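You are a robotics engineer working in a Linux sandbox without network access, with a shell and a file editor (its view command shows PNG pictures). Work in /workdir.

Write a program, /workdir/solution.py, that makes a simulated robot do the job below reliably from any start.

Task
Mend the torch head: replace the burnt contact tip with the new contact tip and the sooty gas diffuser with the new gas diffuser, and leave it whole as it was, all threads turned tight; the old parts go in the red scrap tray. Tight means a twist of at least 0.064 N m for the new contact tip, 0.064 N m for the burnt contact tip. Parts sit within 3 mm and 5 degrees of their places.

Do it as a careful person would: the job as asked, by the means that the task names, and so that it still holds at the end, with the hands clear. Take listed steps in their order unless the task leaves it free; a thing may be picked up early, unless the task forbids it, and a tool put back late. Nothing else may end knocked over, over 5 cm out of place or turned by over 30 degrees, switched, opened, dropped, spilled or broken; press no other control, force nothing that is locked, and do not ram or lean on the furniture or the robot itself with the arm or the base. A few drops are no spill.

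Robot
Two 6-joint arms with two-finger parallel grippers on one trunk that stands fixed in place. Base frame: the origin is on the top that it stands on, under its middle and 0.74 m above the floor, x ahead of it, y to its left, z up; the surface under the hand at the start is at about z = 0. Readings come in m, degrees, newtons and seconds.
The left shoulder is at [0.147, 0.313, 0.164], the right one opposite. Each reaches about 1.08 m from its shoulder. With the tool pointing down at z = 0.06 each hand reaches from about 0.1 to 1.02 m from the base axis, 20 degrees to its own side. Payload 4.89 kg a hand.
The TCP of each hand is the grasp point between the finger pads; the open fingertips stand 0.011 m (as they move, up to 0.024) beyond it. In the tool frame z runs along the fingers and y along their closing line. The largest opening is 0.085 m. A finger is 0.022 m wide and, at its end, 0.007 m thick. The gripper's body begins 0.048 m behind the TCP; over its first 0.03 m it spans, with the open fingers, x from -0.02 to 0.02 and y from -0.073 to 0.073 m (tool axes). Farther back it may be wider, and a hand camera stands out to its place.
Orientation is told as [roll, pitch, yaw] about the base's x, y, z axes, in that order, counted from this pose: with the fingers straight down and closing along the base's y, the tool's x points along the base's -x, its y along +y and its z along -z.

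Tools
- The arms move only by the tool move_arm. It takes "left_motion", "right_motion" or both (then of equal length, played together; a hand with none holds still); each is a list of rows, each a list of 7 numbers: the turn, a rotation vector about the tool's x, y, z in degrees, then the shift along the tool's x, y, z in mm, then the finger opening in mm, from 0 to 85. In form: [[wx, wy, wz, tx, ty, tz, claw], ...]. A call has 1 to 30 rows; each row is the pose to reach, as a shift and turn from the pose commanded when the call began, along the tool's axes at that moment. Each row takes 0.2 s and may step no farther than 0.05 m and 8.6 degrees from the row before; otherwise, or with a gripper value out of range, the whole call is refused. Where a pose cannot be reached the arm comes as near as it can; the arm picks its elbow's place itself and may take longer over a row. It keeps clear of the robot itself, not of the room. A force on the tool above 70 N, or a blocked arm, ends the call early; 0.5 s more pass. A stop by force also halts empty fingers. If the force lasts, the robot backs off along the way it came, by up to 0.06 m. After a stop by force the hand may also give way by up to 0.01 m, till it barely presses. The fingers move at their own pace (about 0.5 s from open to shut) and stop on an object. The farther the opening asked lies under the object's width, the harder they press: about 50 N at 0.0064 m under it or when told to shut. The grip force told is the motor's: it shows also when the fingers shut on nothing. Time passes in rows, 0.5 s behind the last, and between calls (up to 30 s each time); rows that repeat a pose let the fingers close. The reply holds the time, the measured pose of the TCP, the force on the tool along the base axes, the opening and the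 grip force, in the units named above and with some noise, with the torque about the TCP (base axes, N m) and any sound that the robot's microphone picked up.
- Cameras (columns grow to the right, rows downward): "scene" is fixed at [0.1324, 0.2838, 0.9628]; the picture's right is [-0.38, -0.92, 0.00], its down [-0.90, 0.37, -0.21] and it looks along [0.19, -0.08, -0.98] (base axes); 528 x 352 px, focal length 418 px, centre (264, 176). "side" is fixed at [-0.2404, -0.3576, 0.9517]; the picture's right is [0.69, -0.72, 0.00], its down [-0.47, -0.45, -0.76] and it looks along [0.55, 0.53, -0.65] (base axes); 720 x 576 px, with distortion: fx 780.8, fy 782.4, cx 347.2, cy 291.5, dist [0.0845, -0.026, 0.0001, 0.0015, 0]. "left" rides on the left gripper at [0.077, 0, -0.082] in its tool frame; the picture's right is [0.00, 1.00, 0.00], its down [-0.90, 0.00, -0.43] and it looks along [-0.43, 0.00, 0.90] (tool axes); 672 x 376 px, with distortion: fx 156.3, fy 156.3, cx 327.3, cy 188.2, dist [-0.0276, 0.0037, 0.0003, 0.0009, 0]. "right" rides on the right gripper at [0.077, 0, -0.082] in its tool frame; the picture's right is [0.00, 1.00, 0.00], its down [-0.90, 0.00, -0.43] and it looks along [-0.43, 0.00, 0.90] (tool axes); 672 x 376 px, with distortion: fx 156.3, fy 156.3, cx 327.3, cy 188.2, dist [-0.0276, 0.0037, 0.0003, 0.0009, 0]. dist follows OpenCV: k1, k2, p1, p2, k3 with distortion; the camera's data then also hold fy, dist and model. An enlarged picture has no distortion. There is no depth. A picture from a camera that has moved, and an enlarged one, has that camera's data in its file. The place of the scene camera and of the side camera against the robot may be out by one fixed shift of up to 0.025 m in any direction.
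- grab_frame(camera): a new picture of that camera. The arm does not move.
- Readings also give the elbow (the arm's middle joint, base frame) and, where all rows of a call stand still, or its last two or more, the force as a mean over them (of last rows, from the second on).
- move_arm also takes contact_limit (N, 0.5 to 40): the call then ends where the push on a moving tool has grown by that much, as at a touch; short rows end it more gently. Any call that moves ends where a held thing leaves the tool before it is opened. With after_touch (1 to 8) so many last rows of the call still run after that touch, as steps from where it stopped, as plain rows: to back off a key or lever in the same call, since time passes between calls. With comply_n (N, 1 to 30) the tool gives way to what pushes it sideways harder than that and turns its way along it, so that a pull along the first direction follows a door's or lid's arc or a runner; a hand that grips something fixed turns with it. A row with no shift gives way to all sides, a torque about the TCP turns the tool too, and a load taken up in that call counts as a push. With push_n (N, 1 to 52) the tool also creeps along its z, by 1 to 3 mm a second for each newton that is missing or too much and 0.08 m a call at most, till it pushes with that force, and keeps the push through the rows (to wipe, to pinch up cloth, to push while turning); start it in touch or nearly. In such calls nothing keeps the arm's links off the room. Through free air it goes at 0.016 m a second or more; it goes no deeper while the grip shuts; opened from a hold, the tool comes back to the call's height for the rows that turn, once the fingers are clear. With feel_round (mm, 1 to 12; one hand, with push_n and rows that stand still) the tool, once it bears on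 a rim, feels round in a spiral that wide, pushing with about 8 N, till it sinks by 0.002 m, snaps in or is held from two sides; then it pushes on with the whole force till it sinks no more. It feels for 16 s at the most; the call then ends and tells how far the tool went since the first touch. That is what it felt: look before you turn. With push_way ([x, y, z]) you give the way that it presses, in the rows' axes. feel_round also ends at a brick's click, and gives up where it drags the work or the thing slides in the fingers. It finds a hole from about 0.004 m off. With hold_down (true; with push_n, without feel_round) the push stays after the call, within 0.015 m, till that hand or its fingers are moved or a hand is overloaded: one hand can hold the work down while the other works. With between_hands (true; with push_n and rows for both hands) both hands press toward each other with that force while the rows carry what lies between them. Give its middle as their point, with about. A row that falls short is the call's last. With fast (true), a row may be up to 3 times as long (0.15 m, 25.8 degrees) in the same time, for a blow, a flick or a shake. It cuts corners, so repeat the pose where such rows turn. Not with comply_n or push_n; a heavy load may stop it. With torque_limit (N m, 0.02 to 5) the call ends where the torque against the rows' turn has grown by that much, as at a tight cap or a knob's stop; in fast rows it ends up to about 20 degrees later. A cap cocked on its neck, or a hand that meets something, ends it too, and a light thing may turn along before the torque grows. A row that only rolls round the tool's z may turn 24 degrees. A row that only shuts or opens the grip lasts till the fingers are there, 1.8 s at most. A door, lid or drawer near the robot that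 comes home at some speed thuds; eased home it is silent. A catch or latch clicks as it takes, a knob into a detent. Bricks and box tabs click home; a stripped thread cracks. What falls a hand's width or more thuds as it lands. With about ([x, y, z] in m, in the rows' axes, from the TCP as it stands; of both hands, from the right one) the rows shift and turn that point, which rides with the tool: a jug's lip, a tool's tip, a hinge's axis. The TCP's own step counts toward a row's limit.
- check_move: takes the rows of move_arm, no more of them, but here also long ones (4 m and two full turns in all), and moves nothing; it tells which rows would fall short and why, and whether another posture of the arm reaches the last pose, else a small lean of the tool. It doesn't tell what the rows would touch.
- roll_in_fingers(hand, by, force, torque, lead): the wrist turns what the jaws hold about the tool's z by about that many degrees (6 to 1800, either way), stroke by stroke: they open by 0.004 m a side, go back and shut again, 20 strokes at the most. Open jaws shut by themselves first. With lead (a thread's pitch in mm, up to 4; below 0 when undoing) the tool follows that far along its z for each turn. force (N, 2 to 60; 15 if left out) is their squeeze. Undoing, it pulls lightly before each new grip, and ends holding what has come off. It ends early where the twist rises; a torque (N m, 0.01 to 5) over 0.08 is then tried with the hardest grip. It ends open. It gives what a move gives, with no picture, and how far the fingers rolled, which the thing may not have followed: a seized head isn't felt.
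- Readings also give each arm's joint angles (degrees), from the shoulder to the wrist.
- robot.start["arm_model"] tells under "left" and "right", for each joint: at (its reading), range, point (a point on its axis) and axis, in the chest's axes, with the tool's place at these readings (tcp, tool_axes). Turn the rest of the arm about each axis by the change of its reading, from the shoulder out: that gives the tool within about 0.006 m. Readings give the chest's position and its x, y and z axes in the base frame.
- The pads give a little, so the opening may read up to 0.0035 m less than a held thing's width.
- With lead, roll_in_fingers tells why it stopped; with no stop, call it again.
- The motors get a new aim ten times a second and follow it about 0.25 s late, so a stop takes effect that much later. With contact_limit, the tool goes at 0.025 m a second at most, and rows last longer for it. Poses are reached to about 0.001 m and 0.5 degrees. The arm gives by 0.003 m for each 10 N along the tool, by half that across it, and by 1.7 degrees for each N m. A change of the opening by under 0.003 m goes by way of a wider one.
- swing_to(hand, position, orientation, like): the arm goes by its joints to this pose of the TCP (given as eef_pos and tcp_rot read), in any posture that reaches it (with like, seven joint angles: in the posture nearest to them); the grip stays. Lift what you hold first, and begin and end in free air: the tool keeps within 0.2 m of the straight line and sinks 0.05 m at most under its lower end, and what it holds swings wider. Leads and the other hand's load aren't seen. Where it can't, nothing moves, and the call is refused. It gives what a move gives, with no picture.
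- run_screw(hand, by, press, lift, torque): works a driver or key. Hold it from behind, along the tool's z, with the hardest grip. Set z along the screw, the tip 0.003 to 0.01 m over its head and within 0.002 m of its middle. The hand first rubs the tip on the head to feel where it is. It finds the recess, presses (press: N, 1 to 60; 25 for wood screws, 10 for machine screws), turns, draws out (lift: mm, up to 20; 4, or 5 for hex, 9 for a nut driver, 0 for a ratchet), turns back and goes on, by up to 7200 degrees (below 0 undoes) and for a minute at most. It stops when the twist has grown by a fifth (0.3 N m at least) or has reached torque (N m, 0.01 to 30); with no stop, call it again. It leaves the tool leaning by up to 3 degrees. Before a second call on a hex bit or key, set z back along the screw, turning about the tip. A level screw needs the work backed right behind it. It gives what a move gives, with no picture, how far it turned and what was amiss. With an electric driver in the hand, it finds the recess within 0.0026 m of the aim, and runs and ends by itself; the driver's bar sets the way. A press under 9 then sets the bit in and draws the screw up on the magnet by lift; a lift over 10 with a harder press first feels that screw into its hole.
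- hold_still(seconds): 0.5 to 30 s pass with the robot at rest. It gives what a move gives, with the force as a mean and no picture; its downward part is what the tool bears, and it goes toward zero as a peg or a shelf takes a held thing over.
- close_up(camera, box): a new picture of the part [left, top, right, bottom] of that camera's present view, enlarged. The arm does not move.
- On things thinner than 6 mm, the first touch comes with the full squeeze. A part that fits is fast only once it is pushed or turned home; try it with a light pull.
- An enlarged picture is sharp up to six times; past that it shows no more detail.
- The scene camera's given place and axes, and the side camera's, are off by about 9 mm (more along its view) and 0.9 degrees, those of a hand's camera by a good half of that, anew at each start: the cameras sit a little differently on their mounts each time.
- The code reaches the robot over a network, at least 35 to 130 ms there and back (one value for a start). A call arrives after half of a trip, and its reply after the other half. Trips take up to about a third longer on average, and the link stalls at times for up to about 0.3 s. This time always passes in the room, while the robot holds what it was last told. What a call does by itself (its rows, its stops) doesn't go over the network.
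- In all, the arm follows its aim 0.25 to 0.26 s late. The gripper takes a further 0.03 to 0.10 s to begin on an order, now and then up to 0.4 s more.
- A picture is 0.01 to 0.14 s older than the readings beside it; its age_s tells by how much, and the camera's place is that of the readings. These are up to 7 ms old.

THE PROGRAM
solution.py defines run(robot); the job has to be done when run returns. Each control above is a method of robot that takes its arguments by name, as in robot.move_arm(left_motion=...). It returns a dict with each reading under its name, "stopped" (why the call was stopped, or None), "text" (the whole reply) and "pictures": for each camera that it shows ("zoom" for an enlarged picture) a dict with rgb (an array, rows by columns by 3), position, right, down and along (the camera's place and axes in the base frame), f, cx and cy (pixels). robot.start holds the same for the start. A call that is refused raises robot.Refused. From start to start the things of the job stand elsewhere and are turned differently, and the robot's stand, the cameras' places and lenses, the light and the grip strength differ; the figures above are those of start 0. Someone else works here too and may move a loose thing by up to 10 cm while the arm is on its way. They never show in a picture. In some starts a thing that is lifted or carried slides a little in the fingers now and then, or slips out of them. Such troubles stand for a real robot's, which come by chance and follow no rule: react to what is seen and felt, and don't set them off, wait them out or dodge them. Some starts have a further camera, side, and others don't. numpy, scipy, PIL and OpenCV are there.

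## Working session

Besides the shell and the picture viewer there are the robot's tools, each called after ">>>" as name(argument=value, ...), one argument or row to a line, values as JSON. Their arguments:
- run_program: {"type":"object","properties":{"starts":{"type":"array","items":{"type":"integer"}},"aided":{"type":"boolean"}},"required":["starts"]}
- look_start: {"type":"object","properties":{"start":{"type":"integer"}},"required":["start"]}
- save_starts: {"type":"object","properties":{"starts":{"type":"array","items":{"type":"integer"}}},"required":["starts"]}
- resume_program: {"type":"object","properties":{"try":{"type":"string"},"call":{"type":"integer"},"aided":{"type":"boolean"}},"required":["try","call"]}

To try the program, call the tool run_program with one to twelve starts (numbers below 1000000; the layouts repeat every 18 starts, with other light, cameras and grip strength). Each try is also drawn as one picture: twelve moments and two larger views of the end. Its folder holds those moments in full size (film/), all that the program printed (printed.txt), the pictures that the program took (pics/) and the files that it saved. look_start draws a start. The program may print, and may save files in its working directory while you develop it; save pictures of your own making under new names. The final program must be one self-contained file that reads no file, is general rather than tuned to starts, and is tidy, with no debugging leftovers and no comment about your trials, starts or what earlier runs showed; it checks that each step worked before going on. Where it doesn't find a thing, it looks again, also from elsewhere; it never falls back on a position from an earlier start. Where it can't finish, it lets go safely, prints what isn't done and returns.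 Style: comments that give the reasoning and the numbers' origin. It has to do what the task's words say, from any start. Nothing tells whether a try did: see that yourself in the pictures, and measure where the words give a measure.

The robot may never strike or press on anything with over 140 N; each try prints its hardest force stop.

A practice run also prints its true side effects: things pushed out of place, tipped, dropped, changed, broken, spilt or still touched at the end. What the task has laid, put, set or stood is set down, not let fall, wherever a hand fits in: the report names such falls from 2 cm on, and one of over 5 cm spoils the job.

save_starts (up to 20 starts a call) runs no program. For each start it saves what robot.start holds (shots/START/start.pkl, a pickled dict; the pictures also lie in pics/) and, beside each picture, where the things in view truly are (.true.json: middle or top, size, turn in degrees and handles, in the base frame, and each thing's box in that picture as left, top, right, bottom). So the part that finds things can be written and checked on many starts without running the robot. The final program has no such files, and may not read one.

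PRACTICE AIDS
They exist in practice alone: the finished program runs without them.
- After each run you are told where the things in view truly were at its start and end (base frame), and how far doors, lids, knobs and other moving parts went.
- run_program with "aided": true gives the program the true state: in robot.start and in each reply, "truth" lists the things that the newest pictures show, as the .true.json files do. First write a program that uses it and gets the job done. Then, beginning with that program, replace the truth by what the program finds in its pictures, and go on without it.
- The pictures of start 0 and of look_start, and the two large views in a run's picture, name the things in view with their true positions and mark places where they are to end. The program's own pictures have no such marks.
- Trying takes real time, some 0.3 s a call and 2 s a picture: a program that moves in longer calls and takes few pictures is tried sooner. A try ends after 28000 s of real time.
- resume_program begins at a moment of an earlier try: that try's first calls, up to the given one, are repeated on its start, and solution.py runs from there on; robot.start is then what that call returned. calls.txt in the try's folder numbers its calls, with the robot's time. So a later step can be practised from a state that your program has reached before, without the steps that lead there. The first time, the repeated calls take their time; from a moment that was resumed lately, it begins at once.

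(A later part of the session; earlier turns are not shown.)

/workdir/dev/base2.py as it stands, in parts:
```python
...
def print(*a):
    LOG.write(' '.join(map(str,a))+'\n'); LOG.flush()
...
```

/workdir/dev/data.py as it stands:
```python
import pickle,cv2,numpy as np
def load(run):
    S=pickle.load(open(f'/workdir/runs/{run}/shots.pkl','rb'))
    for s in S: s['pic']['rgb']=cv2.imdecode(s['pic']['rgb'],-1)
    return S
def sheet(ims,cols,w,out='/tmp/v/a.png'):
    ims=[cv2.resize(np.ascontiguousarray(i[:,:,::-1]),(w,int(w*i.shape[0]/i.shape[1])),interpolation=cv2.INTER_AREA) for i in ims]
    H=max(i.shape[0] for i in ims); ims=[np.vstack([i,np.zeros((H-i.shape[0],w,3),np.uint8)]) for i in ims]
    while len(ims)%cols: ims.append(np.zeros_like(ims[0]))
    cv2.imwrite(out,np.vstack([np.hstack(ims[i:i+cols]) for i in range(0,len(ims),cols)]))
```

View /tmp/v/a.png

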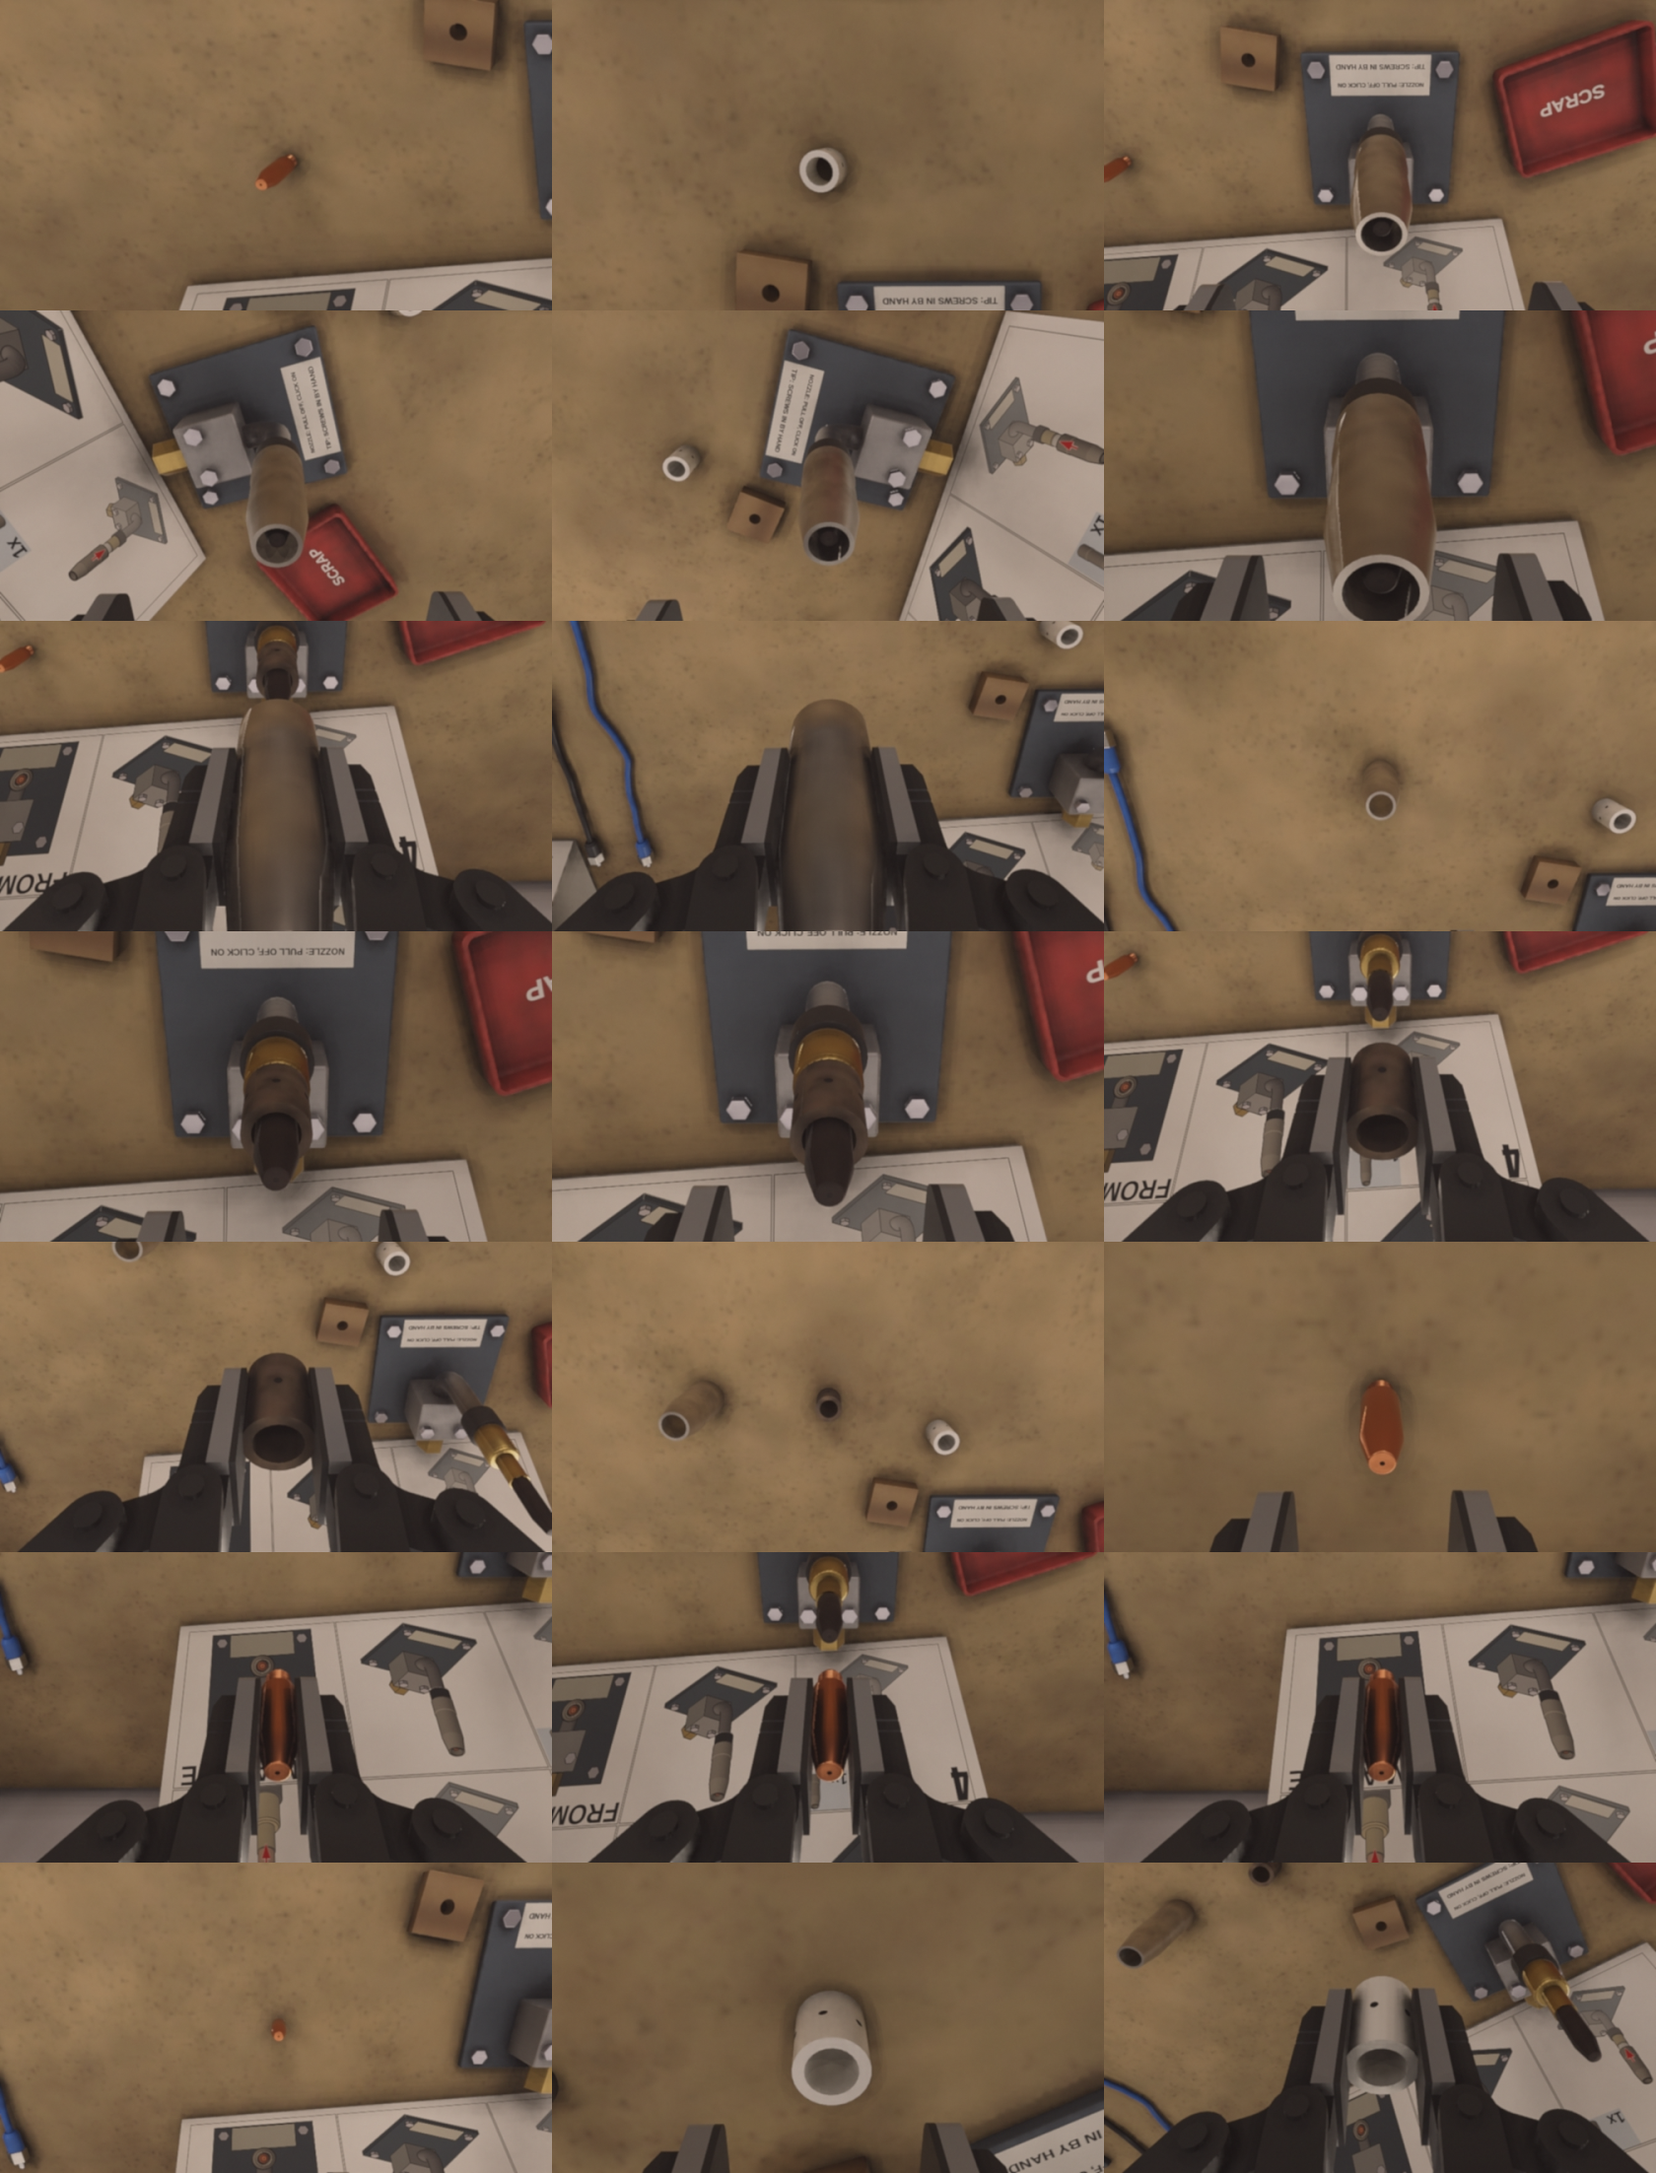

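```bash
cd /workdir; python3 -c "
import sys; sys.path.insert(0,'dev')
from data import *
np.set_printoptions(precision=6,suppress=True)
for s in (0,2,13):
  S=load(f'012_start{s}')
  for x in (S[0],S[5]):
    p=x['pic']; print({k:v for k,v in p.items() if k!='rgb'}, p['rgb'].shape, x['box'])
    R=x['R']; print(R.T@(np.array(p['position'])-x['p']), np.array([p['right'],p['down'],p['along']])@R)
"; grep -h -E "MOVED|LYING|left the tool|thud" runs/012_start*/log.txt | cut -c1-220; ls runs/012_start7/film | head -20
```

```text
{'position': array([0.253 , 0.119 , 0.4617]), 'right': array([ 0.0007,  1.    , -0.0008]), 'down': array([ 0.9028, -0.0002,  0.4302]), 'along': array([ 0.4302, -0.0009, -0.9028]), 'f': 156.3, 'cx': 327.3, 'cy': 188.2, 'fy': 156.3, 'dist': array([-0.0276,  0.0037,  0.0003,  0.0009,  0.    ]), 'model': 'radial', 'age_s': 0.094} (376, 672, 3) None
[ 0.076657 -0.001043 -0.081832] [[-0.000699  1.       -0.000944]
 [-0.903549 -0.000948 -0.428623]
 [-0.428624  0.000677  0.90355 ]]
{'position': array([0.3649, 0.1217, 0.3141]), 'right': array([-0.9641,  0.2656, -0.0036]), 'down': array([0.2386, 0.8719, 0.4277]), 'along': array([ 0.1167,  0.4114, -0.904 ]), 'f': 459.8, 'cx': 334.6, 'cy': 221.2, 'age_s': 0.092} (378, 672, 3) [216, 115, 440, 240]
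[ 0.077661 -0.000062 -0.08173 ] [[-0.000054  1.000021 -0.001636]
 [-0.902458 -0.000751 -0.430855]
 [-0.430772  0.001465  0.902507]]
{'position': array([0.2531, 0.1188, 0.4618]), 'right': array([-0.0001,  1.    , -0.0025]), 'down': array([0.9022, 0.0012, 0.4313]), 'along': array([ 0.4313, -0.0022, -0.9022]), 'f': 156.3, 'cx': 327.3, 'cy': 188.2, 'fy': 156.3, 'dist': array([-0.0276,  0.0037,  0.0003,  0.0009,  0.    ]), 'model': 'radial', 'age_s': 0.046} (376, 672, 3) None
[ 0.076957 -0.000743 -0.081933] [[ 0.000104  1.000003  0.000754]
 [-0.902951  0.00045  -0.429726]
 [-0.429725 -0.000624  0.902954]]
{'position': array([0.3631, 0.0192, 0.3102]), 'right': array([-0.9646,  0.2637, -0.0017]), 'down': array([0.2374, 0.8707, 0.4306]), 'along': array([ 0.115 ,  0.415 , -0.9025]), 'f': 459.8, 'cx': 340.7, 'cy': 215.1, 'age_s': 0.036} (378, 672, 3) [214, 117, 438, 242]
[ 0.077898 -0.000096 -0.081936] [[ 0.000181  0.999995  0.0017  ]
 [-0.903234  0.000768 -0.429024]
 [-0.429061 -0.001417  0.90325 ]]
{'position': array([0.2495, 0.1204, 0.4626]), 'right': array([-0.0019,  1.    , -0.0011]), 'down': array([0.9024, 0.0022, 0.4309]), 'along': array([ 0.4309, -0.0001, -0.9024]), 'f': 156.3, 'cx': 327.3, 'cy': 188.2, 'fy': 156.3, 'dist': array([-0.0276,  0.0037,  0.0003,  0.0009,  0.    ]), 'model': 'radial', 'age_s': 0.042} (376, 672, 3) None
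[ 0.076957 -0.000643 -0.081733] [[ 0.001902  1.       -0.000649]
 [-0.903151  0.001451 -0.429328]
 [-0.429324  0.001476  0.903149]]
{'position': array([0.3141, 0.0699, 0.3109]), 'right': array([-0.9657,  0.2599,  0.0018]), 'down': array([0.2359, 0.8735, 0.4258]), 'along': array([ 0.109 ,  0.4115, -0.9049]), 'f': 459.4, 'cx': 337.6, 'cy': 213.6, 'age_s': 0.046} (378, 672, 3) [215, 117, 439, 243]
[ 0.07755   0.000226 -0.081995] [[ 0.002398  1.000061 -0.000042]
 [-0.90255   0.002126 -0.430529]
 [-0.430415  0.001129  0.902662]]
MOVED blue hose plug [0.551, -0.275, 0.008] [0.219, -0.275, 0.008] 91 t= 35.2
MOVED black hose plug [0.551, -0.334, 0.007] [0.219, -0.334, 0.007] 92 t= 35.2
MOVED blue hose plug [0.219, -0.275, 0.008] [0.551, -0.275, 0.008] 91 t= 42.0
MOVED blue hose plug [0.551, -0.275, 0.008] [0.219, -0.275, 0.008] 91 t= 42.0
MOVED black hose plug [0.219, -0.334, 0.007] [0.551, -0.334, 0.007] 90 t= 42.0
MOVED black hose plug [0.551, -0.334, 0.007] [0.219, -0.334, 0.007] 92 t= 42.0
MOVED blue hose plug [0.219, -0.275, 0.008] [0.551, -0.275, 0.008] 91 t= 58.7
MOVED black hose plug [0.219, -0.334, 0.007] [0.551, -0.334, 0.007] 90 t= 58.7
MOVED blue hose plug [0.551, -0.275, 0.008] [0.219, -0.275, 0.008] 91 t= 66.4
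MOVED black hose plug [0.551, -0.334, 0.007] [0.219, -0.334, 0.007] 92 t= 66.4
MOVED blue hose plug [0.219, -0.275, 0.008] [0.551, -0.275, 0.008] 91 t= 66.4
MOVED black hose plug [0.219, -0.334, 0.007] [0.551, -0.334, 0.007] 90 t= 66.4
MOVED blue hose plug [0.551, -0.275, 0.008] [0.219, -0.275, 0.008] 91 t= 93.8
MOVED black hose plug [0.551, -0.334, 0.007] [0.219, -0.334, 0.007] 92 t= 93.8
MOVED blue hose plug [0.219, -0.275, 0.008] [0.551, -0.275, 0.008] 91 t= 103.0
MOVED blue hose plug [0.551, -0.275, 0.008] [0.219, -0.275, 0.008] 91 t= 103.0
MOVED black hose plug [0.219, -0.334, 0.007] [0.551, -0.334, 0.007] 90 t= 103.0
MOVED black hose plug [0.551, -0.334, 0.007] [0.219, -0.334, 0.007] 92 t= 103.0
MOVED blue hose plug [0.219, -0.275, 0.008] [0.551, -0.275, 0.008] 91 t= 109.6
MOVED blue hose plug [0.551, -0.275, 0.008] [0.219, -0.275, 0.008] 91 t= 109.6
MOVED black hose plug [0.219, -0.334, 0.007] [0.551, -0.334, 0.007] 90 t= 109.6
MOVED black hose plug [0.551, -0.334, 0.007] [0.219, -0.334, 0.007] 92 t= 109.6
MOVED blue hose plug [0.219, -0.275, 0.008] [0.551, -0.275, 0.008] 91 t= 116.3
MOVED blue hose plug [0.551, -0.275, 0.008] [0.219, -0.275, 0.008] 91 t= 116.3
MOVED black hose plug [0.219, -0.334, 0.007] [0.551, -0.334, 0.007] 90 t= 116.3
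MOVED black hose plug [0.551, -0.334, 0.007] [0.219, -0.334, 0.007] 92 t= 116.3
MOVED blue hose plug [0.219, -0.275, 0.008] [0.551, -0.275, 0.008] 91 t= 116.3
MOVED blue hose plug [0.551, -0.275, 0.008] [0.219, -0.275, 0.008] 91 t= 116.3
MOVED black hose plug [0.219, -0.334, 0.007] [0.551, -0.334, 0.007] 90 t= 116.3
MOVED black hose plug [0.551, -0.334, 0.007] [0.219, -0.334, 0.007] 92 t= 116.3
MOVED blue hose plug [0.219, -0.275, 0.008] [0.551, -0.275, 0.008] 91 t= 142.4
MOVED blue hose plug [0.551, -0.275, 0.008] [0.219, -0.275, 0.008] 91 t= 142.4
MOVED black hose plug [0.219, -0.334, 0.007] [0.551, -0.334, 0.007] 90 t= 142.4
MOVED black hose plug [0.551, -0.334, 0.007] [0.219, -0.334, 0.007] 92 t= 142.4
MOVED blue hose plug [0.219, -0.275, 0.008] [0.551, -0.275, 0.008] 91 t= 151.4
MOVED blue hose plug [0.551, -0.275, 0.008] [0.219, -0.275, 0.008] 91 t= 151.4
MOVED black hose plug [0.219, -0.334, 0.007] [0.551, -0.334, 0.007] 90 t= 151.4
MOVED black hose plug [0.551, -0.334, 0.007] [0.219, -0.334, 0.007] 92 t= 151.4
None t=157.9 p=[ 403.9 -101.3  238.7] rot=[0.0, 0.2, -83.9] F=[-0.2  0.8  0.5] Tz=0.01 op=20.7 g=0.1 ['heard: thud', 'stopped in row 13 (right hand): the held thing left the tool; the commanded pose is now the measured o
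MOVED blue hose plug [0.219, -0.275, 0.008] [0.551, -0.275, 0.008] 91 t= 157.9
MOVED blue hose plug [0.551, -0.275, 0.008] [0.219, -0.275, 0.008] 91 t= 157.9
MOVED black hose plug [0.219, -0.334, 0.007] [0.551, -0.334, 0.007] 90 t= 157.9
MOVED black hose plug [0.551, -0.334, 0.007] [0.219, -0.334, 0.007] 92 t= 157.9
MOVED blue hose plug [0.219, -0.275, 0.008] [0.551, -0.275, 0.008] 91 t= 157.9
MOVED blue hose plug [0.551, -0.275, 0.008] [0.219, -0.275, 0.008] 91 t= 157.9
MOVED black hose plug [0.219, -0.334, 0.007] [0.551, -0.334, 0.007] 90 t= 157.9
MOVED black hose plug [0.551, -0.334, 0.007] [0.219, -0.334, 0.007] 92 t= 157.9
MOVED blue hose plug [0.219, -0.325, 0.008] [0.551, -0.325, 0.008] 91 t= 34.0
MOVED black hose plug [0.219, -0.384, 0.007] [0.551, -0.384, 0.007] 90 t= 34.0
MOVED blue hose plug [0.551, -0.325, 0.008] [0.219, -0.325, 0.008] 91 t= 40.4
MOVED black hose plug [0.551, -0.384, 0.007] [0.219, -0.384, 0.007] 92 t= 40.4
MOVED blue hose plug [0.219, -0.325, 0.008] [0.551, -0.325, 0.008] 91 t= 40.4
MOVED black hose plug [0.219, -0.384, 0.007] [0.551, -0.384, 0.007] 90 t= 40.4
MOVED blue hose plug [0.551, -0.325, 0.008] [0.219, -0.325, 0.008] 91 t= 63.8
MOVED black hose plug [0.551, -0.384, 0.007] [0.219, -0.384, 0.007] 92 t= 63.8
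MOVED blue hose plug [0.219, -0.325, 0.008] [0.551, -0.325, 0.008] 91 t= 72.8
MOVED blue hose plug [0.551, -0.325, 0.008] [0.219, -0.325, 0.008] 91 t= 72.8
MOVED black hose plug [0.219, -0.384, 0.007] [0.551, -0.384, 0.007] 90 t= 72.8
MOVED black hose plug [0.551, -0.384, 0.007] [0.219, -0.384, 0.007] 92 t= 72.8
MOVED blue hose plug [0.219, -0.325, 0.008] [0.551, -0.325, 0.008] 91 t= 76.8
MOVED blue hose plug [0.551, -0.325, 0.008] [0.219, -0.325, 0.008] 91 t= 76.8
MOVED black hose plug [0.219, -0.384, 0.007] [0.551, -0.384, 0.007] 90 t= 76.8
MOVED black hose plug [0.551, -0.384, 0.007] [0.219, -0.384, 0.007] 92 t= 76.8
MOVED blue hose plug [0.219, -0.325, 0.008] [0.551, -0.325, 0.008] 91 t= 83.7
MOVED blue hose plug [0.551, -0.325, 0.008] [0.219, -0.325, 0.008] 91 t= 83.7
MOVED black hose plug [0.219, -0.384, 0.007] [0.551, -0.384, 0.007] 90 t= 83.7
MOVED black hose plug [0.551, -0.384, 0.007] [0.219, -0.384, 0.007] 92 t= 83.7
MOVED blue hose plug [0.219, -0.325, 0.008] [0.551, -0.325, 0.008] 91 t= 83.7
MOVED blue hose plug [0.551, -0.325, 0.008] [0.219, -0.325, 0.008] 91 t= 83.7
MOVED black hose plug [0.219, -0.384, 0.007] [0.551, -0.384, 0.007] 90 t= 83.7
MOVED black hose plug [0.551, -0.384, 0.007] [0.219, -0.384, 0.007] 92 t= 83.7
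MOVED blue hose plug [0.219, -0.325, 0.008] [0.551, -0.325, 0.008] 91 t= 86.5
MOVED black hose plug [0.219, -0.384, 0.007] [0.551, -0.384, 0.007] 90 t= 86.5
MOVED blue hose plug [0.551, -0.325, 0.008] [0.219, -0.325, 0.008] 91 t= 93.9
MOVED black hose plug [0.551, -0.384, 0.007] [0.219, -0.384, 0.007] 92 t= 93.9
MOVED blue hose plug [0.219, -0.325, 0.008] [0.551, -0.325, 0.008] 91 t= 93.9
MOVED black hose plug [0.219, -0.384, 0.007] [0.551, -0.384, 0.007] 90 t= 93.9
MOVED blue hose plug [0.551, -0.325, 0.008] [0.219, -0.325, 0.008] 91 t= 98.7
MOVED black hose plug [0.551, -0.384, 0.007] [0.219, -0.384, 0.007] 92 t= 98.7
MOVED blue hose plug [0.219, -0.325, 0.008] [0.551, -0.325, 0.008] 91 t= 98.7
MOVED black hose plug [0.219, -0.384, 0.007] [0.551, -0.384, 0.007] 90 t= 98.7
MOVED blue hose plug [0.551, -0.325, 0.008] [0.219, -0.325, 0.008] 91 t= 105.2
MOVED black hose plug [0.551, -0.384, 0.007] [0.219, -0.384, 0.007] 92 t= 105.2
MOVED blue hose plug [0.219, -0.325, 0.008] [0.551, -0.325, 0.008] 91 t= 105.2
MOVED black hose plug [0.219, -0.384, 0.007] [0.551, -0.384, 0.007] 90 t= 105.2
MOVED blue hose plug [0.551, -0.325, 0.008] [0.219, -0.325, 0.008] 91 t= 105.2
MOVED black hose plug [0.551, -0.384, 0.007] [0.219, -0.384, 0.007] 92 t= 105.2
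MOVED blue hose plug [0.219, -0.325, 0.008] [0.551, -0.325, 0.008] 91 t= 105.2
MOVED black hose plug [0.219, -0.384, 0.007] [0.551, -0.384, 0.007] 90 t= 105.2
MOVED blue hose plug [0.551, -0.325, 0.008] [0.219, -0.325, 0.008] 91 t= 108.2
MOVED black hose plug [0.551, -0.384, 0.007] [0.219, -0.384, 0.007] 92 t= 108.2
MOVED blue hose plug [0.219, -0.325, 0.008] [0.551, -0.325, 0.008] 91 t= 114.4
MOVED blue hose plug [0.551, -0.325, 0.008] [0.219, -0.325, 0.008] 91 t= 114.4
MOVED black hose plug [0.219, -0.384, 0.007] [0.551, -0.384, 0.007] 90 t= 114.4
MOVED black hose plug [0.551, -0.384, 0.007] [0.219, -0.384, 0.007] 92 t= 114.4
MOVED blue hose plug [0.219, -0.325, 0.008] [0.551, -0.325, 0.008] 91 t= 118.2
MOVED blue hose plug [0.551, -0.325, 0.008] [0.219, -0.325, 0.008] 91 t= 118.2
MOVED black hose plug [0.219, -0.384, 0.007] [0.551, -0.384, 0.007] 90 t= 118.2
MOVED black hose plug [0.551, -0.384, 0.007] [0.219, -0.384, 0.007] 92 t= 118.2
MOVED blue hose plug [0.219, -0.325, 0.008] [0.551, -0.325, 0.008] 91 t= 124.8
MOVED blue hose plug [0.551, -0.325, 0.008] [0.219, -0.325, 0.008] 91 t= 124.8
MOVED black hose plug [0.219, -0.384, 0.007] [0.551, -0.384, 0.007] 90 t= 124.8
MOVED black hose plug [0.551, -0.384, 0.007] [0.219, -0.384, 0.007] 92 t= 124.8
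MOVED blue hose plug [0.219, -0.325, 0.008] [0.551, -0.325, 0.008] 91 t= 124.8
MOVED blue hose plug [0.551, -0.325, 0.008] [0.219, -0.325, 0.008] 91 t= 124.8
MOVED black hose plug [0.219, -0.384, 0.007] [0.551, -0.384, 0.007] 90 t= 124.8
MOVED black hose plug [0.551, -0.384, 0.007] [0.219, -0.384, 0.007] 92 t= 124.8
MOVED blue hose plug [0.219, -0.325, 0.008] [0.551, -0.325, 0.008] 91 t= 127.7
MOVED black hose plug [0.219, -0.384, 0.007] [0.551, -0.384, 0.007] 90 t= 127.7
MOVED blue hose plug [0.551, -0.325, 0.008] [0.219, -0.325, 0.008] 91 t= 135.0
MOVED black hose plug [0.551, -0.384, 0.007] [0.219, -0.384, 0.007] 92 t= 135.0
MOVED blue hose plug [0.219, -0.325, 0.008] [0.551, -0.325, 0.008] 91 t= 135.0
MOVED black hose plug [0.219, -0.384, 0.007] [0.551, -0.384, 0.007] 90 t= 135.0
MOVED blue hose plug [0.551, -0.325, 0.008] [0.219, -0.325, 0.008] 91 t= 139.8
MOVED black hose plug [0.551, -0.384, 0.007] [0.219, -0.384, 0.007] 92 t= 139.8
MOVED blue hose plug [0.219, -0.325, 0.008] [0.551, -0.325, 0.008] 91 t= 139.8
MOVED black hose plug [0.219, -0.384, 0.007] [0.551, -0.384, 0.007] 90 t= 139.8
MOVED blue hose plug [0.551, -0.325, 0.008] [0.219, -0.325, 0.008] 91 t= 146.4
MOVED black hose plug [0.551, -0.384, 0.007] [0.219, -0.384, 0.007] 92 t= 146.4
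MOVED blue hose plug [0.219, -0.325, 0.008] [0.551, -0.325, 0.008] 91 t= 146.4
MOVED black hose plug [0.219, -0.384, 0.007] [0.551, -0.384, 0.007] 90 t= 146.4
MOVED blue hose plug [0.551, -0.325, 0.008] [0.219, -0.325, 0.008] 91 t= 146.4
MOVED black hose plug [0.551, -0.384, 0.007] [0.219, -0.384, 0.007] 92 t= 146.4
MOVED blue hose plug [0.219, -0.325, 0.008] [0.551, -0.325, 0.008] 91 t= 146.4
MOVED black hose plug [0.219, -0.384, 0.007] [0.551, -0.384, 0.007] 90 t= 146.4
MOVED blue hose plug [0.501, -0.275, 0.008] [0.169, -0.275, 0.008] 91 t= 32.0
MOVED black hose plug [0.501, -0.334, 0.007] [0.169, -0.334, 0.007] 92 t= 32.0
MOVED blue hose plug [0.169, -0.275, 0.008] [0.501, -0.275, 0.008] 91 t= 38.4
MOVED black hose plug [0.169, -0.334, 0.007] [0.501, -0.334, 0.007] 90 t= 38.4
MOVED blue hose plug [0.501, -0.275, 0.008] [0.169, -0.275, 0.008] 91 t= 38.4
MOVED black hose plug [0.501, -0.334, 0.007] [0.169, -0.334, 0.007] 92 t= 38.4
MOVED blue hose plug [0.169, -0.275, 0.008] [0.501, -0.275, 0.008] 91 t= 52.8
MOVED black hose plug [0.169, -0.334, 0.007] [0.501, -0.334, 0.007] 90 t= 52.8
MOVED blue hose plug [0.501, -0.275, 0.008] [0.169, -0.275, 0.008] 91 t= 59.5
MOVED black hose plug [0.501, -0.334, 0.007] [0.169, -0.334, 0.007] 92 t= 59.5
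MOVED blue hose plug [0.169, -0.275, 0.008] [0.501, -0.275, 0.008] 91 t= 59.5
MOVED black hose plug [0.169, -0.334, 0.007] [0.501, -0.334, 0.007] 90 t= 59.5
MOVED blue hose plug [0.501, -0.275, 0.008] [0.169, -0.275, 0.008] 91 t= 63.5
MOVED black hose plug [0.501, -0.334, 0.007] [0.169, -0.334, 0.007] 92 t= 63.5
MOVED blue hose plug [0.169, -0.275, 0.008] [0.501, -0.275, 0.008] 91 t= 63.5
MOVED black hose plug [0.169, -0.334, 0.007] [0.501, -0.334, 0.007] 90 t= 63.5
MOVED blue hose plug [0.501, -0.275, 0.008] [0.169, -0.275, 0.008] 91 t= 72.2
MOVED black hose plug [0.501, -0.334, 0.007] [0.169, -0.334, 0.007] 92 t= 72.2
MOVED blue hose plug [0.169, -0.275, 0.008] [0.501, -0.275, 0.008] 91 t= 72.2
MOVED black hose plug [0.169, -0.334, 0.007] [0.501, -0.334, 0.007] 90 t= 72.2
MOVED blue hose plug [0.501, -0.275, 0.008] [0.169, -0.275, 0.008] 91 t= 77.5
MOVED black hose plug [0.501, -0.334, 0.007] [0.169, -0.334, 0.007] 92 t= 77.5
MOVED blue hose plug [0.169, -0.275, 0.008] [0.501, -0.275, 0.008] 91 t= 77.5
MOVED black hose plug [0.169, -0.334, 0.007] [0.501, -0.334, 0.007] 90 t= 77.5
MOVED blue hose plug [0.501, -0.275, 0.008] [0.169, -0.275, 0.008] 91 t= 84.3
MOVED black hose plug [0.501, -0.334, 0.007] [0.169, -0.334, 0.007] 92 t= 84.3
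MOVED blue hose plug [0.169, -0.275, 0.008] [0.501, -0.275, 0.008] 91 t= 84.3
MOVED black hose plug [0.169, -0.334, 0.007] [0.501, -0.334, 0.007] 90 t= 84.3
MOVED blue hose plug [0.501, -0.275, 0.008] [0.169, -0.275, 0.008] 91 t= 84.3
MOVED black hose plug [0.501, -0.334, 0.007] [0.169, -0.334, 0.007] 92 t= 84.3
< truncated lines 180-218 >
...ck hose plug [0.501, -0.384, 0.007] [0.169, -0.384, 0.007] 92 t= 65.3
MOVED blue hose plug [0.169, -0.325, 0.008] [0.501, -0.325, 0.008] 91 t= 65.3
MOVED black hose plug [0.169, -0.384, 0.007] [0.501, -0.384, 0.007] 90 t= 65.3
MOVED blue hose plug [0.501, -0.325, 0.008] [0.169, -0.325, 0.008] 91 t= 92.4
MOVED black hose plug [0.501, -0.384, 0.007] [0.169, -0.384, 0.007] 92 t= 92.4
MOVED blue hose plug [0.169, -0.325, 0.008] [0.501, -0.325, 0.008] 91 t= 101.8
MOVED black hose plug [0.169, -0.384, 0.007] [0.501, -0.384, 0.007] 90 t= 101.8
MOVED blue hose plug [0.501, -0.325, 0.008] [0.169, -0.325, 0.008] 91 t= 101.8
MOVED black hose plug [0.501, -0.384, 0.007] [0.169, -0.384, 0.007] 92 t= 101.8
MOVED blue hose plug [0.169, -0.325, 0.008] [0.501, -0.325, 0.008] 91 t= 106.7
MOVED black hose plug [0.169, -0.384, 0.007] [0.501, -0.384, 0.007] 90 t= 106.7
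MOVED blue hose plug [0.501, -0.325, 0.008] [0.169, -0.325, 0.008] 91 t= 106.7
MOVED black hose plug [0.501, -0.384, 0.007] [0.169, -0.384, 0.007] 92 t= 106.7
MOVED blue hose plug [0.169, -0.325, 0.008] [0.501, -0.325, 0.008] 91 t= 113.8
MOVED black hose plug [0.169, -0.384, 0.007] [0.501, -0.384, 0.007] 90 t= 113.8
MOVED blue hose plug [0.501, -0.325, 0.008] [0.169, -0.325, 0.008] 91 t= 113.8
MOVED black hose plug [0.501, -0.384, 0.007] [0.169, -0.384, 0.007] 92 t= 113.8
MOVED blue hose plug [0.169, -0.325, 0.008] [0.501, -0.325, 0.008] 91 t= 113.8
MOVED black hose plug [0.169, -0.384, 0.007] [0.501, -0.384, 0.007] 90 t= 113.8
MOVED blue hose plug [0.501, -0.325, 0.008] [0.169, -0.325, 0.008] 91 t= 113.8
MOVED black hose plug [0.501, -0.384, 0.007] [0.169, -0.384, 0.007] 92 t= 113.8
MOVED blue hose plug [0.169, -0.325, 0.008] [0.501, -0.325, 0.008] 91 t= 143.1
MOVED black hose plug [0.169, -0.384, 0.007] [0.501, -0.384, 0.007] 90 t= 143.1
MOVED blue hose plug [0.501, -0.325, 0.008] [0.169, -0.325, 0.008] 91 t= 143.1
MOVED black hose plug [0.501, -0.384, 0.007] [0.169, -0.384, 0.007] 92 t= 143.1
MOVED blue hose plug [0.169, -0.325, 0.008] [0.501, -0.325, 0.008] 91 t= 152.5
MOVED black hose plug [0.169, -0.384, 0.007] [0.501, -0.384, 0.007] 90 t= 152.5
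MOVED blue hose plug [0.501, -0.325, 0.008] [0.169, -0.325, 0.008] 91 t= 152.5
MOVED black hose plug [0.501, -0.384, 0.007] [0.169, -0.384, 0.007] 92 t= 152.5
MOVED blue hose plug [0.169, -0.325, 0.008] [0.501, -0.325, 0.008] 91 t= 157.4
MOVED black hose plug [0.169, -0.384, 0.007] [0.501, -0.384, 0.007] 90 t= 157.4
MOVED blue hose plug [0.501, -0.325, 0.008] [0.169, -0.325, 0.008] 91 t= 157.4
MOVED black hose plug [0.501, -0.384, 0.007] [0.169, -0.384, 0.007] 92 t= 157.4
MOVED blue hose plug [0.169, -0.325, 0.008] [0.501, -0.325, 0.008] 91 t= 164.2
MOVED black hose plug [0.169, -0.384, 0.007] [0.501, -0.384, 0.007] 90 t= 164.2
MOVED blue hose plug [0.501, -0.325, 0.008] [0.169, -0.325, 0.008] 91 t= 164.2
MOVED black hose plug [0.501, -0.384, 0.007] [0.169, -0.384, 0.007] 92 t= 164.2
MOVED blue hose plug [0.169, -0.325, 0.008] [0.501, -0.325, 0.008] 91 t= 164.2
MOVED black hose plug [0.169, -0.384, 0.007] [0.501, -0.384, 0.007] 90 t= 164.2
MOVED blue hose plug [0.501, -0.325, 0.008] [0.169, -0.325, 0.008] 91 t= 164.2
MOVED black hose plug [0.501, -0.384, 0.007] [0.169, -0.384, 0.007] 92 t= 164.2
MOVED blue hose plug [0.219, -0.375, 0.008] [0.551, -0.375, 0.008] 91 t= 36.7
MOVED blue hose plug [0.551, -0.375, 0.008] [0.219, -0.375, 0.008] 91 t= 43.9
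MOVED blue hose plug [0.219, -0.375, 0.008] [0.551, -0.375, 0.008] 91 t= 43.9
MOVED blue hose plug [0.551, -0.375, 0.008] [0.219, -0.375, 0.008] 91 t= 58.7
MOVED blue hose plug [0.219, -0.375, 0.008] [0.551, -0.375, 0.008] 91 t= 69.0
MOVED black hose plug [0.219, -0.434, 0.007] [0.551, -0.434, 0.007] 90 t= 69.0
MOVED blue hose plug [0.551, -0.375, 0.008] [0.219, -0.375, 0.008] 91 t= 78.5
MOVED black hose plug [0.551, -0.434, 0.007] [0.219, -0.434, 0.007] 92 t= 78.5
MOVED blue hose plug [0.219, -0.375, 0.008] [0.551, -0.375, 0.008] 91 t= 78.5
MOVED blue hose plug [0.551, -0.375, 0.008] [0.219, -0.375, 0.008] 91 t= 84.1
MOVED blue hose plug [0.219, -0.375, 0.008] [0.551, -0.375, 0.008] 91 t= 84.1
MOVED blue hose plug [0.551, -0.375, 0.008] [0.219, -0.375, 0.008] 91 t= 92.0
MOVED blue hose plug [0.219, -0.375, 0.008] [0.551, -0.375, 0.008] 91 t= 92.0
MOVED blue hose plug [0.551, -0.375, 0.008] [0.219, -0.375, 0.008] 91 t= 92.0
MOVED blue hose plug [0.219, -0.375, 0.008] [0.551, -0.375, 0.008] 91 t= 92.0
MOVED blue hose plug [0.551, -0.375, 0.008] [0.219, -0.375, 0.008] 91 t= 94.5
MOVED blue hose plug [0.219, -0.375, 0.008] [0.551, -0.375, 0.008] 91 t= 94.5
MOVED black hose plug [0.219, -0.434, 0.007] [0.551, -0.434, 0.007] 90 t= 94.5
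MOVED blue hose plug [0.551, -0.375, 0.008] [0.219, -0.375, 0.008] 91 t= 104.5
MOVED black hose plug [0.551, -0.434, 0.007] [0.219, -0.434, 0.007] 92 t= 104.5
MOVED blue hose plug [0.219, -0.375, 0.008] [0.551, -0.375, 0.008] 91 t= 104.5
MOVED blue hose plug [0.551, -0.375, 0.008] [0.219, -0.375, 0.008] 91 t= 109.5
MOVED blue hose plug [0.219, -0.375, 0.008] [0.551, -0.375, 0.008] 91 t= 109.5
MOVED blue hose plug [0.551, -0.375, 0.008] [0.219, -0.375, 0.008] 91 t= 116.4
MOVED blue hose plug [0.219, -0.375, 0.008] [0.551, -0.375, 0.008] 91 t= 116.4
MOVED blue hose plug [0.551, -0.375, 0.008] [0.219, -0.375, 0.008] 91 t= 116.4
MOVED blue hose plug [0.219, -0.375, 0.008] [0.551, -0.375, 0.008] 91 t= 116.4
MOVED blue hose plug [0.219, -0.375, 0.008] [0.551, -0.375, 0.008] 91 t= 36.3
MOVED blue hose plug [0.551, -0.375, 0.008] [0.219, -0.375, 0.008] 91 t= 43.4
MOVED blue hose plug [0.219, -0.375, 0.008] [0.551, -0.375, 0.008] 91 t= 43.4
MOVED blue hose plug [0.551, -0.375, 0.008] [0.219, -0.375, 0.008] 91 t= 57.8
MOVED blue hose plug [0.219, -0.375, 0.008] [0.551, -0.375, 0.008] 91 t= 67.7
MOVED blue hose plug [0.551, -0.375, 0.008] [0.219, -0.375, 0.008] 91 t= 67.7
MOVED black hose plug [0.219, -0.434, 0.007] [0.551, -0.434, 0.007] 90 t= 67.7
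MOVED black hose plug [0.551, -0.434, 0.007] [0.219, -0.434, 0.007] 92 t= 67.7
MOVED blue hose plug [0.219, -0.375, 0.008] [0.551, -0.375, 0.008] 91 t= 75.9
MOVED blue hose plug [0.551, -0.375, 0.008] [0.219, -0.375, 0.008] 91 t= 75.9
MOVED black hose plug [0.219, -0.434, 0.007] [0.551, -0.434, 0.007] 90 t= 75.9
MOVED black hose plug [0.551, -0.434, 0.007] [0.219, -0.434, 0.007] 92 t= 75.9
MOVED blue hose plug [0.219, -0.375, 0.008] [0.551, -0.375, 0.008] 91 t= 79.8
MOVED blue hose plug [0.551, -0.375, 0.008] [0.219, -0.375, 0.008] 91 t= 79.8
MOVED black hose plug [0.219, -0.434, 0.007] [0.551, -0.434, 0.007] 90 t= 79.8
MOVED black hose plug [0.551, -0.434, 0.007] [0.219, -0.434, 0.007] 92 t= 79.8
MOVED blue hose plug [0.219, -0.375, 0.008] [0.551, -0.375, 0.008] 91 t= 86.9
MOVED blue hose plug [0.551, -0.375, 0.008] [0.219, -0.375, 0.008] 91 t= 86.9
MOVED black hose plug [0.219, -0.434, 0.007] [0.551, -0.434, 0.007] 90 t= 86.9
MOVED black hose plug [0.551, -0.434, 0.007] [0.219, -0.434, 0.007] 92 t= 86.9
MOVED blue hose plug [0.219, -0.375, 0.008] [0.551, -0.375, 0.008] 91 t= 86.9
MOVED blue hose plug [0.551, -0.375, 0.008] [0.219, -0.375, 0.008] 91 t= 86.9
MOVED black hose plug [0.219, -0.434, 0.007] [0.551, -0.434, 0.007] 90 t= 86.9
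MOVED black hose plug [0.551, -0.434, 0.007] [0.219, -0.434, 0.007] 92 t= 86.9
MOVED blue hose plug [0.219, -0.375, 0.008] [0.551, -0.375, 0.008] 91 t= 114.8
MOVED black hose plug [0.219, -0.434, 0.007] [0.551, -0.434, 0.007] 90 t= 114.8
MOVED blue hose plug [0.551, -0.375, 0.008] [0.219, -0.375, 0.008] 91 t= 121.8
MOVED black hose plug [0.551, -0.434, 0.007] [0.219, -0.434, 0.007] 92 t= 121.8
MOVED blue hose plug [0.219, -0.375, 0.008] [0.551, -0.375, 0.008] 91 t= 121.8
MOVED blue hose plug [0.551, -0.375, 0.008] [0.219, -0.375, 0.008] 91 t= 128.0
MOVED blue hose plug [0.219, -0.375, 0.008] [0.551, -0.375, 0.008] 91 t= 128.0
MOVED blue hose plug [0.551, -0.375, 0.008] [0.219, -0.375, 0.008] 91 t= 134.8
MOVED blue hose plug [0.219, -0.375, 0.008] [0.551, -0.375, 0.008] 91 t= 134.8
MOVED blue hose plug [0.551, -0.375, 0.008] [0.219, -0.375, 0.008] 91 t= 134.8
MOVED blue hose plug [0.219, -0.375, 0.008] [0.551, -0.375, 0.008] 91 t= 134.8
MOVED blue hose plug [0.551, -0.375, 0.008] [0.219, -0.375, 0.008] 91 t= 139.3
MOVED black hose plug [0.219, -0.434, 0.007] [0.551, -0.434, 0.007] 90 t= 139.3
MOVED black hose plug [0.551, -0.434, 0.007] [0.219, -0.434, 0.007] 92 t= 139.3
MOVED blue hose plug [0.219, -0.375, 0.008] [0.551, -0.375, 0.008] 91 t= 146.1
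MOVED blue hose plug [0.551, -0.375, 0.008] [0.219, -0.375, 0.008] 91 t= 146.1
MOVED black hose plug [0.219, -0.434, 0.007] [0.551, -0.434, 0.007] 90 t= 146.1
MOVED black hose plug [0.551, -0.434, 0.007] [0.219, -0.434, 0.007] 92 t= 146.1
MOVED blue hose plug [0.219, -0.375, 0.008] [0.551, -0.375, 0.008] 91 t= 150.1
MOVED blue hose plug [0.551, -0.375, 0.008] [0.219, -0.375, 0.008] 91 t= 150.1
MOVED black hose plug [0.219, -0.434, 0.007] [0.551, -0.434, 0.007] 90 t= 150.1
MOVED black hose plug [0.551, -0.434, 0.007] [0.219, -0.434, 0.007] 92 t= 150.1
MOVED blue hose plug [0.219, -0.375, 0.008] [0.551, -0.375, 0.008] 91 t= 156.7
MOVED blue hose plug [0.551, -0.375, 0.008] [0.219, -0.375, 0.008] 91 t= 156.7
MOVED black hose plug [0.219, -0.434, 0.007] [0.551, -0.434, 0.007] 90 t= 156.7
MOVED black hose plug [0.551, -0.434, 0.007] [0.219, -0.434, 0.007] 92 t= 156.7
MOVED blue hose plug [0.219, -0.375, 0.008] [0.551, -0.375, 0.008] 91 t= 156.7
MOVED blue hose plug [0.551, -0.375, 0.008] [0.219, -0.375, 0.008] 91 t= 156.7
MOVED black hose plug [0.219, -0.434, 0.007] [0.551, -0.434, 0.007] 90 t= 156.7
MOVED black hose plug [0.551, -0.434, 0.007] [0.219, -0.434, 0.007] 92 t= 156.7
MOVED blue hose plug [0.219, -0.375, 0.008] [0.551, -0.375, 0.008] 91 t= 183.8
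MOVED black hose plug [0.219, -0.434, 0.007] [0.551, -0.434, 0.007] 90 t= 183.8
MOVED blue hose plug [0.551, -0.375, 0.008] [0.219, -0.375, 0.008] 91 t= 192.5
MOVED black hose plug [0.551, -0.434, 0.007] [0.219, -0.434, 0.007] 92 t= 192.5
MOVED blue hose plug [0.219, -0.375, 0.008] [0.551, -0.375, 0.008] 91 t= 192.5
MOVED blue hose plug [0.551, -0.375, 0.008] [0.219, -0.375, 0.008] 91 t= 198.6
MOVED blue hose plug [0.219, -0.375, 0.008] [0.551, -0.375, 0.008] 91 t= 198.6
MOVED blue hose plug [0.551, -0.375, 0.008] [0.219, -0.375, 0.008] 91 t= 205.4
MOVED blue hose plug [0.219, -0.375, 0.008] [0.551, -0.375, 0.008] 91 t= 205.4
MOVED blue hose plug [0.551, -0.375, 0.008] [0.219, -0.375, 0.008] 91 t= 205.4
MOVED blue hose plug [0.219, -0.375, 0.008] [0.551, -0.375, 0.008] 91 t= 205.4
MOVED blue hose plug [0.501, -0.375, 0.008] [0.169, -0.375, 0.008] 91 t= 32.7
MOVED black hose plug [0.501, -0.434, 0.007] [0.17, -0.434, 0.007] 92 t= 32.7
MOVED blue hose plug [0.169, -0.375, 0.008] [0.501, -0.375, 0.008] 91 t= 39.5
MOVED black hose plug [0.17, -0.434, 0.007] [0.501, -0.434, 0.007] 90 t= 39.5
MOVED blue hose plug [0.501, -0.375, 0.008] [0.169, -0.375, 0.008] 91 t= 39.5
MOVED black hose plug [0.501, -0.434, 0.007] [0.17, -0.434, 0.007] 92 t= 39.5
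MOVED blue hose plug [0.169, -0.375, 0.008] [0.501, -0.375, 0.008] 91 t= 54.9
MOVED black hose plug [0.17, -0.434, 0.007] [0.501, -0.434, 0.007] 90 t= 54.9
MOVED blue hose plug [0.501, -0.375, 0.008] [0.169, -0.375, 0.008] 91 t= 61.8
MOVED black hose plug [0.501, -0.434, 0.007] [0.17, -0.434, 0.007] 92 t= 61.8
MOVED blue hose plug [0.169, -0.375, 0.008] [0.501, -0.375, 0.008] 91 t= 61.8
MOVED black hose plug [0.17, -0.434, 0.007] [0.501, -0.434, 0.007] 90 t= 61.8
MOVED blue hose plug [0.501, -0.375, 0.008] [0.169, -0.375, 0.008] 91 t= 92.2
MOVED black hose plug [0.501, -0.434, 0.007] [0.17, -0.434, 0.007] 92 t= 92.2
MOVED blue hose plug [0.169, -0.375, 0.008] [0.501, -0.375, 0.008] 91 t= 100.2
MOVED black hose plug [0.17, -0.434, 0.007] [0.501, -0.434, 0.007] 90 t= 100.2
MOVED blue hose plug [0.501, -0.375, 0.008] [0.169, -0.375, 0.008] 91 t= 100.2
MOVED black hose plug [0.501, -0.434, 0.007] [0.17, -0.434, 0.007] 92 t= 100.2
MOVED blue hose plug [0.169, -0.375, 0.008] [0.501, -0.375, 0.008] 91 t= 104.8
MOVED black hose plug [0.17, -0.434, 0.007] [0.501, -0.434, 0.007] 90 t= 104.8
MOVED blue hose plug [0.501, -0.375, 0.008] [0.169, -0.375, 0.008] 91 t= 104.8
MOVED black hose plug [0.501, -0.434, 0.007] [0.17, -0.434, 0.007] 92 t= 104.8
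MOVED blue hose plug [0.169, -0.375, 0.008] [0.501, -0.375, 0.008] 91 t= 111.6
MOVED black hose plug [0.17, -0.434, 0.007] [0.501, -0.434, 0.007] 90 t= 111.6
MOVED blue hose plug [0.501, -0.375, 0.008] [0.169, -0.375, 0.008] 91 t= 111.6
MOVED black hose plug [0.501, -0.434, 0.007] [0.17, -0.434, 0.007] 92 t= 111.6
MOVED blue hose plug [0.169, -0.375, 0.008] [0.501, -0.375, 0.008] 91 t= 111.6
MOVED black hose plug [0.17, -0.434, 0.007] [0.501, -0.434, 0.007] 90 t= 111.6
MOVED blue hose plug [0.501, -0.375, 0.008] [0.169, -0.375, 0.008] 91 t= 111.6
MOVED black hose plug [0.501, -0.434, 0.007] [0.17, -0.434, 0.007] 92 t= 111.6
MOVED blue hose plug [0.169, -0.375, 0.008] [0.501, -0.375, 0.008] 91 t= 139.0
MOVED black hose plug [0.17, -0.434, 0.007] [0.501, -0.434, 0.007] 90 t= 139.0
MOVED blue hose plug [0.501, -0.375, 0.008] [0.169, -0.375, 0.008] 91 t= 139.0
MOVED black hose plug [0.501, -0.434, 0.007] [0.17, -0.434, 0.007] 92 t= 139.0
MOVED blue hose plug [0.169, -0.375, 0.008] [0.501, -0.375, 0.008] 91 t= 146.3
MOVED black hose plug [0.17, -0.434, 0.007] [0.501, -0.434, 0.007] 90 t= 146.3
MOVED blue hose plug [0.501, -0.375, 0.008] [0.169, -0.375, 0.008] 91 t= 146.3
MOVED black hose plug [0.501, -0.434, 0.007] [0.17, -0.434, 0.007] 92 t= 146.3
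MOVED blue hose plug [0.169, -0.375, 0.008] [0.501, -0.375, 0.008] 91 t= 150.7
MOVED black hose plug [0.17, -0.434, 0.007] [0.501, -0.434, 0.007] 90 t= 150.7
MOVED blue hose plug [0.501, -0.375, 0.008] [0.169, -0.375, 0.008] 91 t= 150.7
MOVED black hose plug [0.501, -0.434, 0.007] [0.17, -0.434, 0.007] 92 t= 150.7
MOVED blue hose plug [0.169, -0.375, 0.008] [0.501, -0.375, 0.008] 91 t= 157.6
MOVED black hose plug [0.17, -0.434, 0.007] [0.501, -0.434, 0.007] 90 t= 157.6
MOVED blue hose plug [0.501, -0.375, 0.008] [0.169, -0.375, 0.008] 91 t= 157.6
MOVED black hose plug [0.501, -0.434, 0.007] [0.17, -0.434, 0.007] 92 t= 157.6
MOVED blue hose plug [0.169, -0.375, 0.008] [0.501, -0.375, 0.008] 91 t= 157.6
MOVED black hose plug [0.17, -0.434, 0.007] [0.501, -0.434, 0.007] 90 t= 157.6
MOVED blue hose plug [0.501, -0.375, 0.008] [0.169, -0.375, 0.008] 91 t= 157.6
MOVED black hose plug [0.501, -0.434, 0.007] [0.17, -0.434, 0.007] 92 t= 157.6
MOVED blue hose plug [0.219, -0.375, 0.008] [0.551, -0.375, 0.008] 91 t= 53.1
MOVED blue hose plug [0.551, -0.375, 0.008] [0.219, -0.375, 0.008] 91 t= 60.3
MOVED blue hose plug [0.219, -0.375, 0.008] [0.551, -0.375, 0.008] 91 t= 60.3
MOVED blue hose plug [0.551, -0.375, 0.008] [0.219, -0.375, 0.008] 91 t= 63.5
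None t=72.9 p=[250.5  61.8 239.8] rot=[0.1, 0.4, -0.1] F=[-0.9  0.  -0.7] Tz=0.0 op=20.1 g=0.1 ['heard: thud']
00_0s.png
01_7s.png
02_20s.png
03_25s.png
04_31s.png
05_36s.png
06_46s.png
07_53s.png
08_59s.png
09_64s.png
10_73s.png
11_73s.png
```

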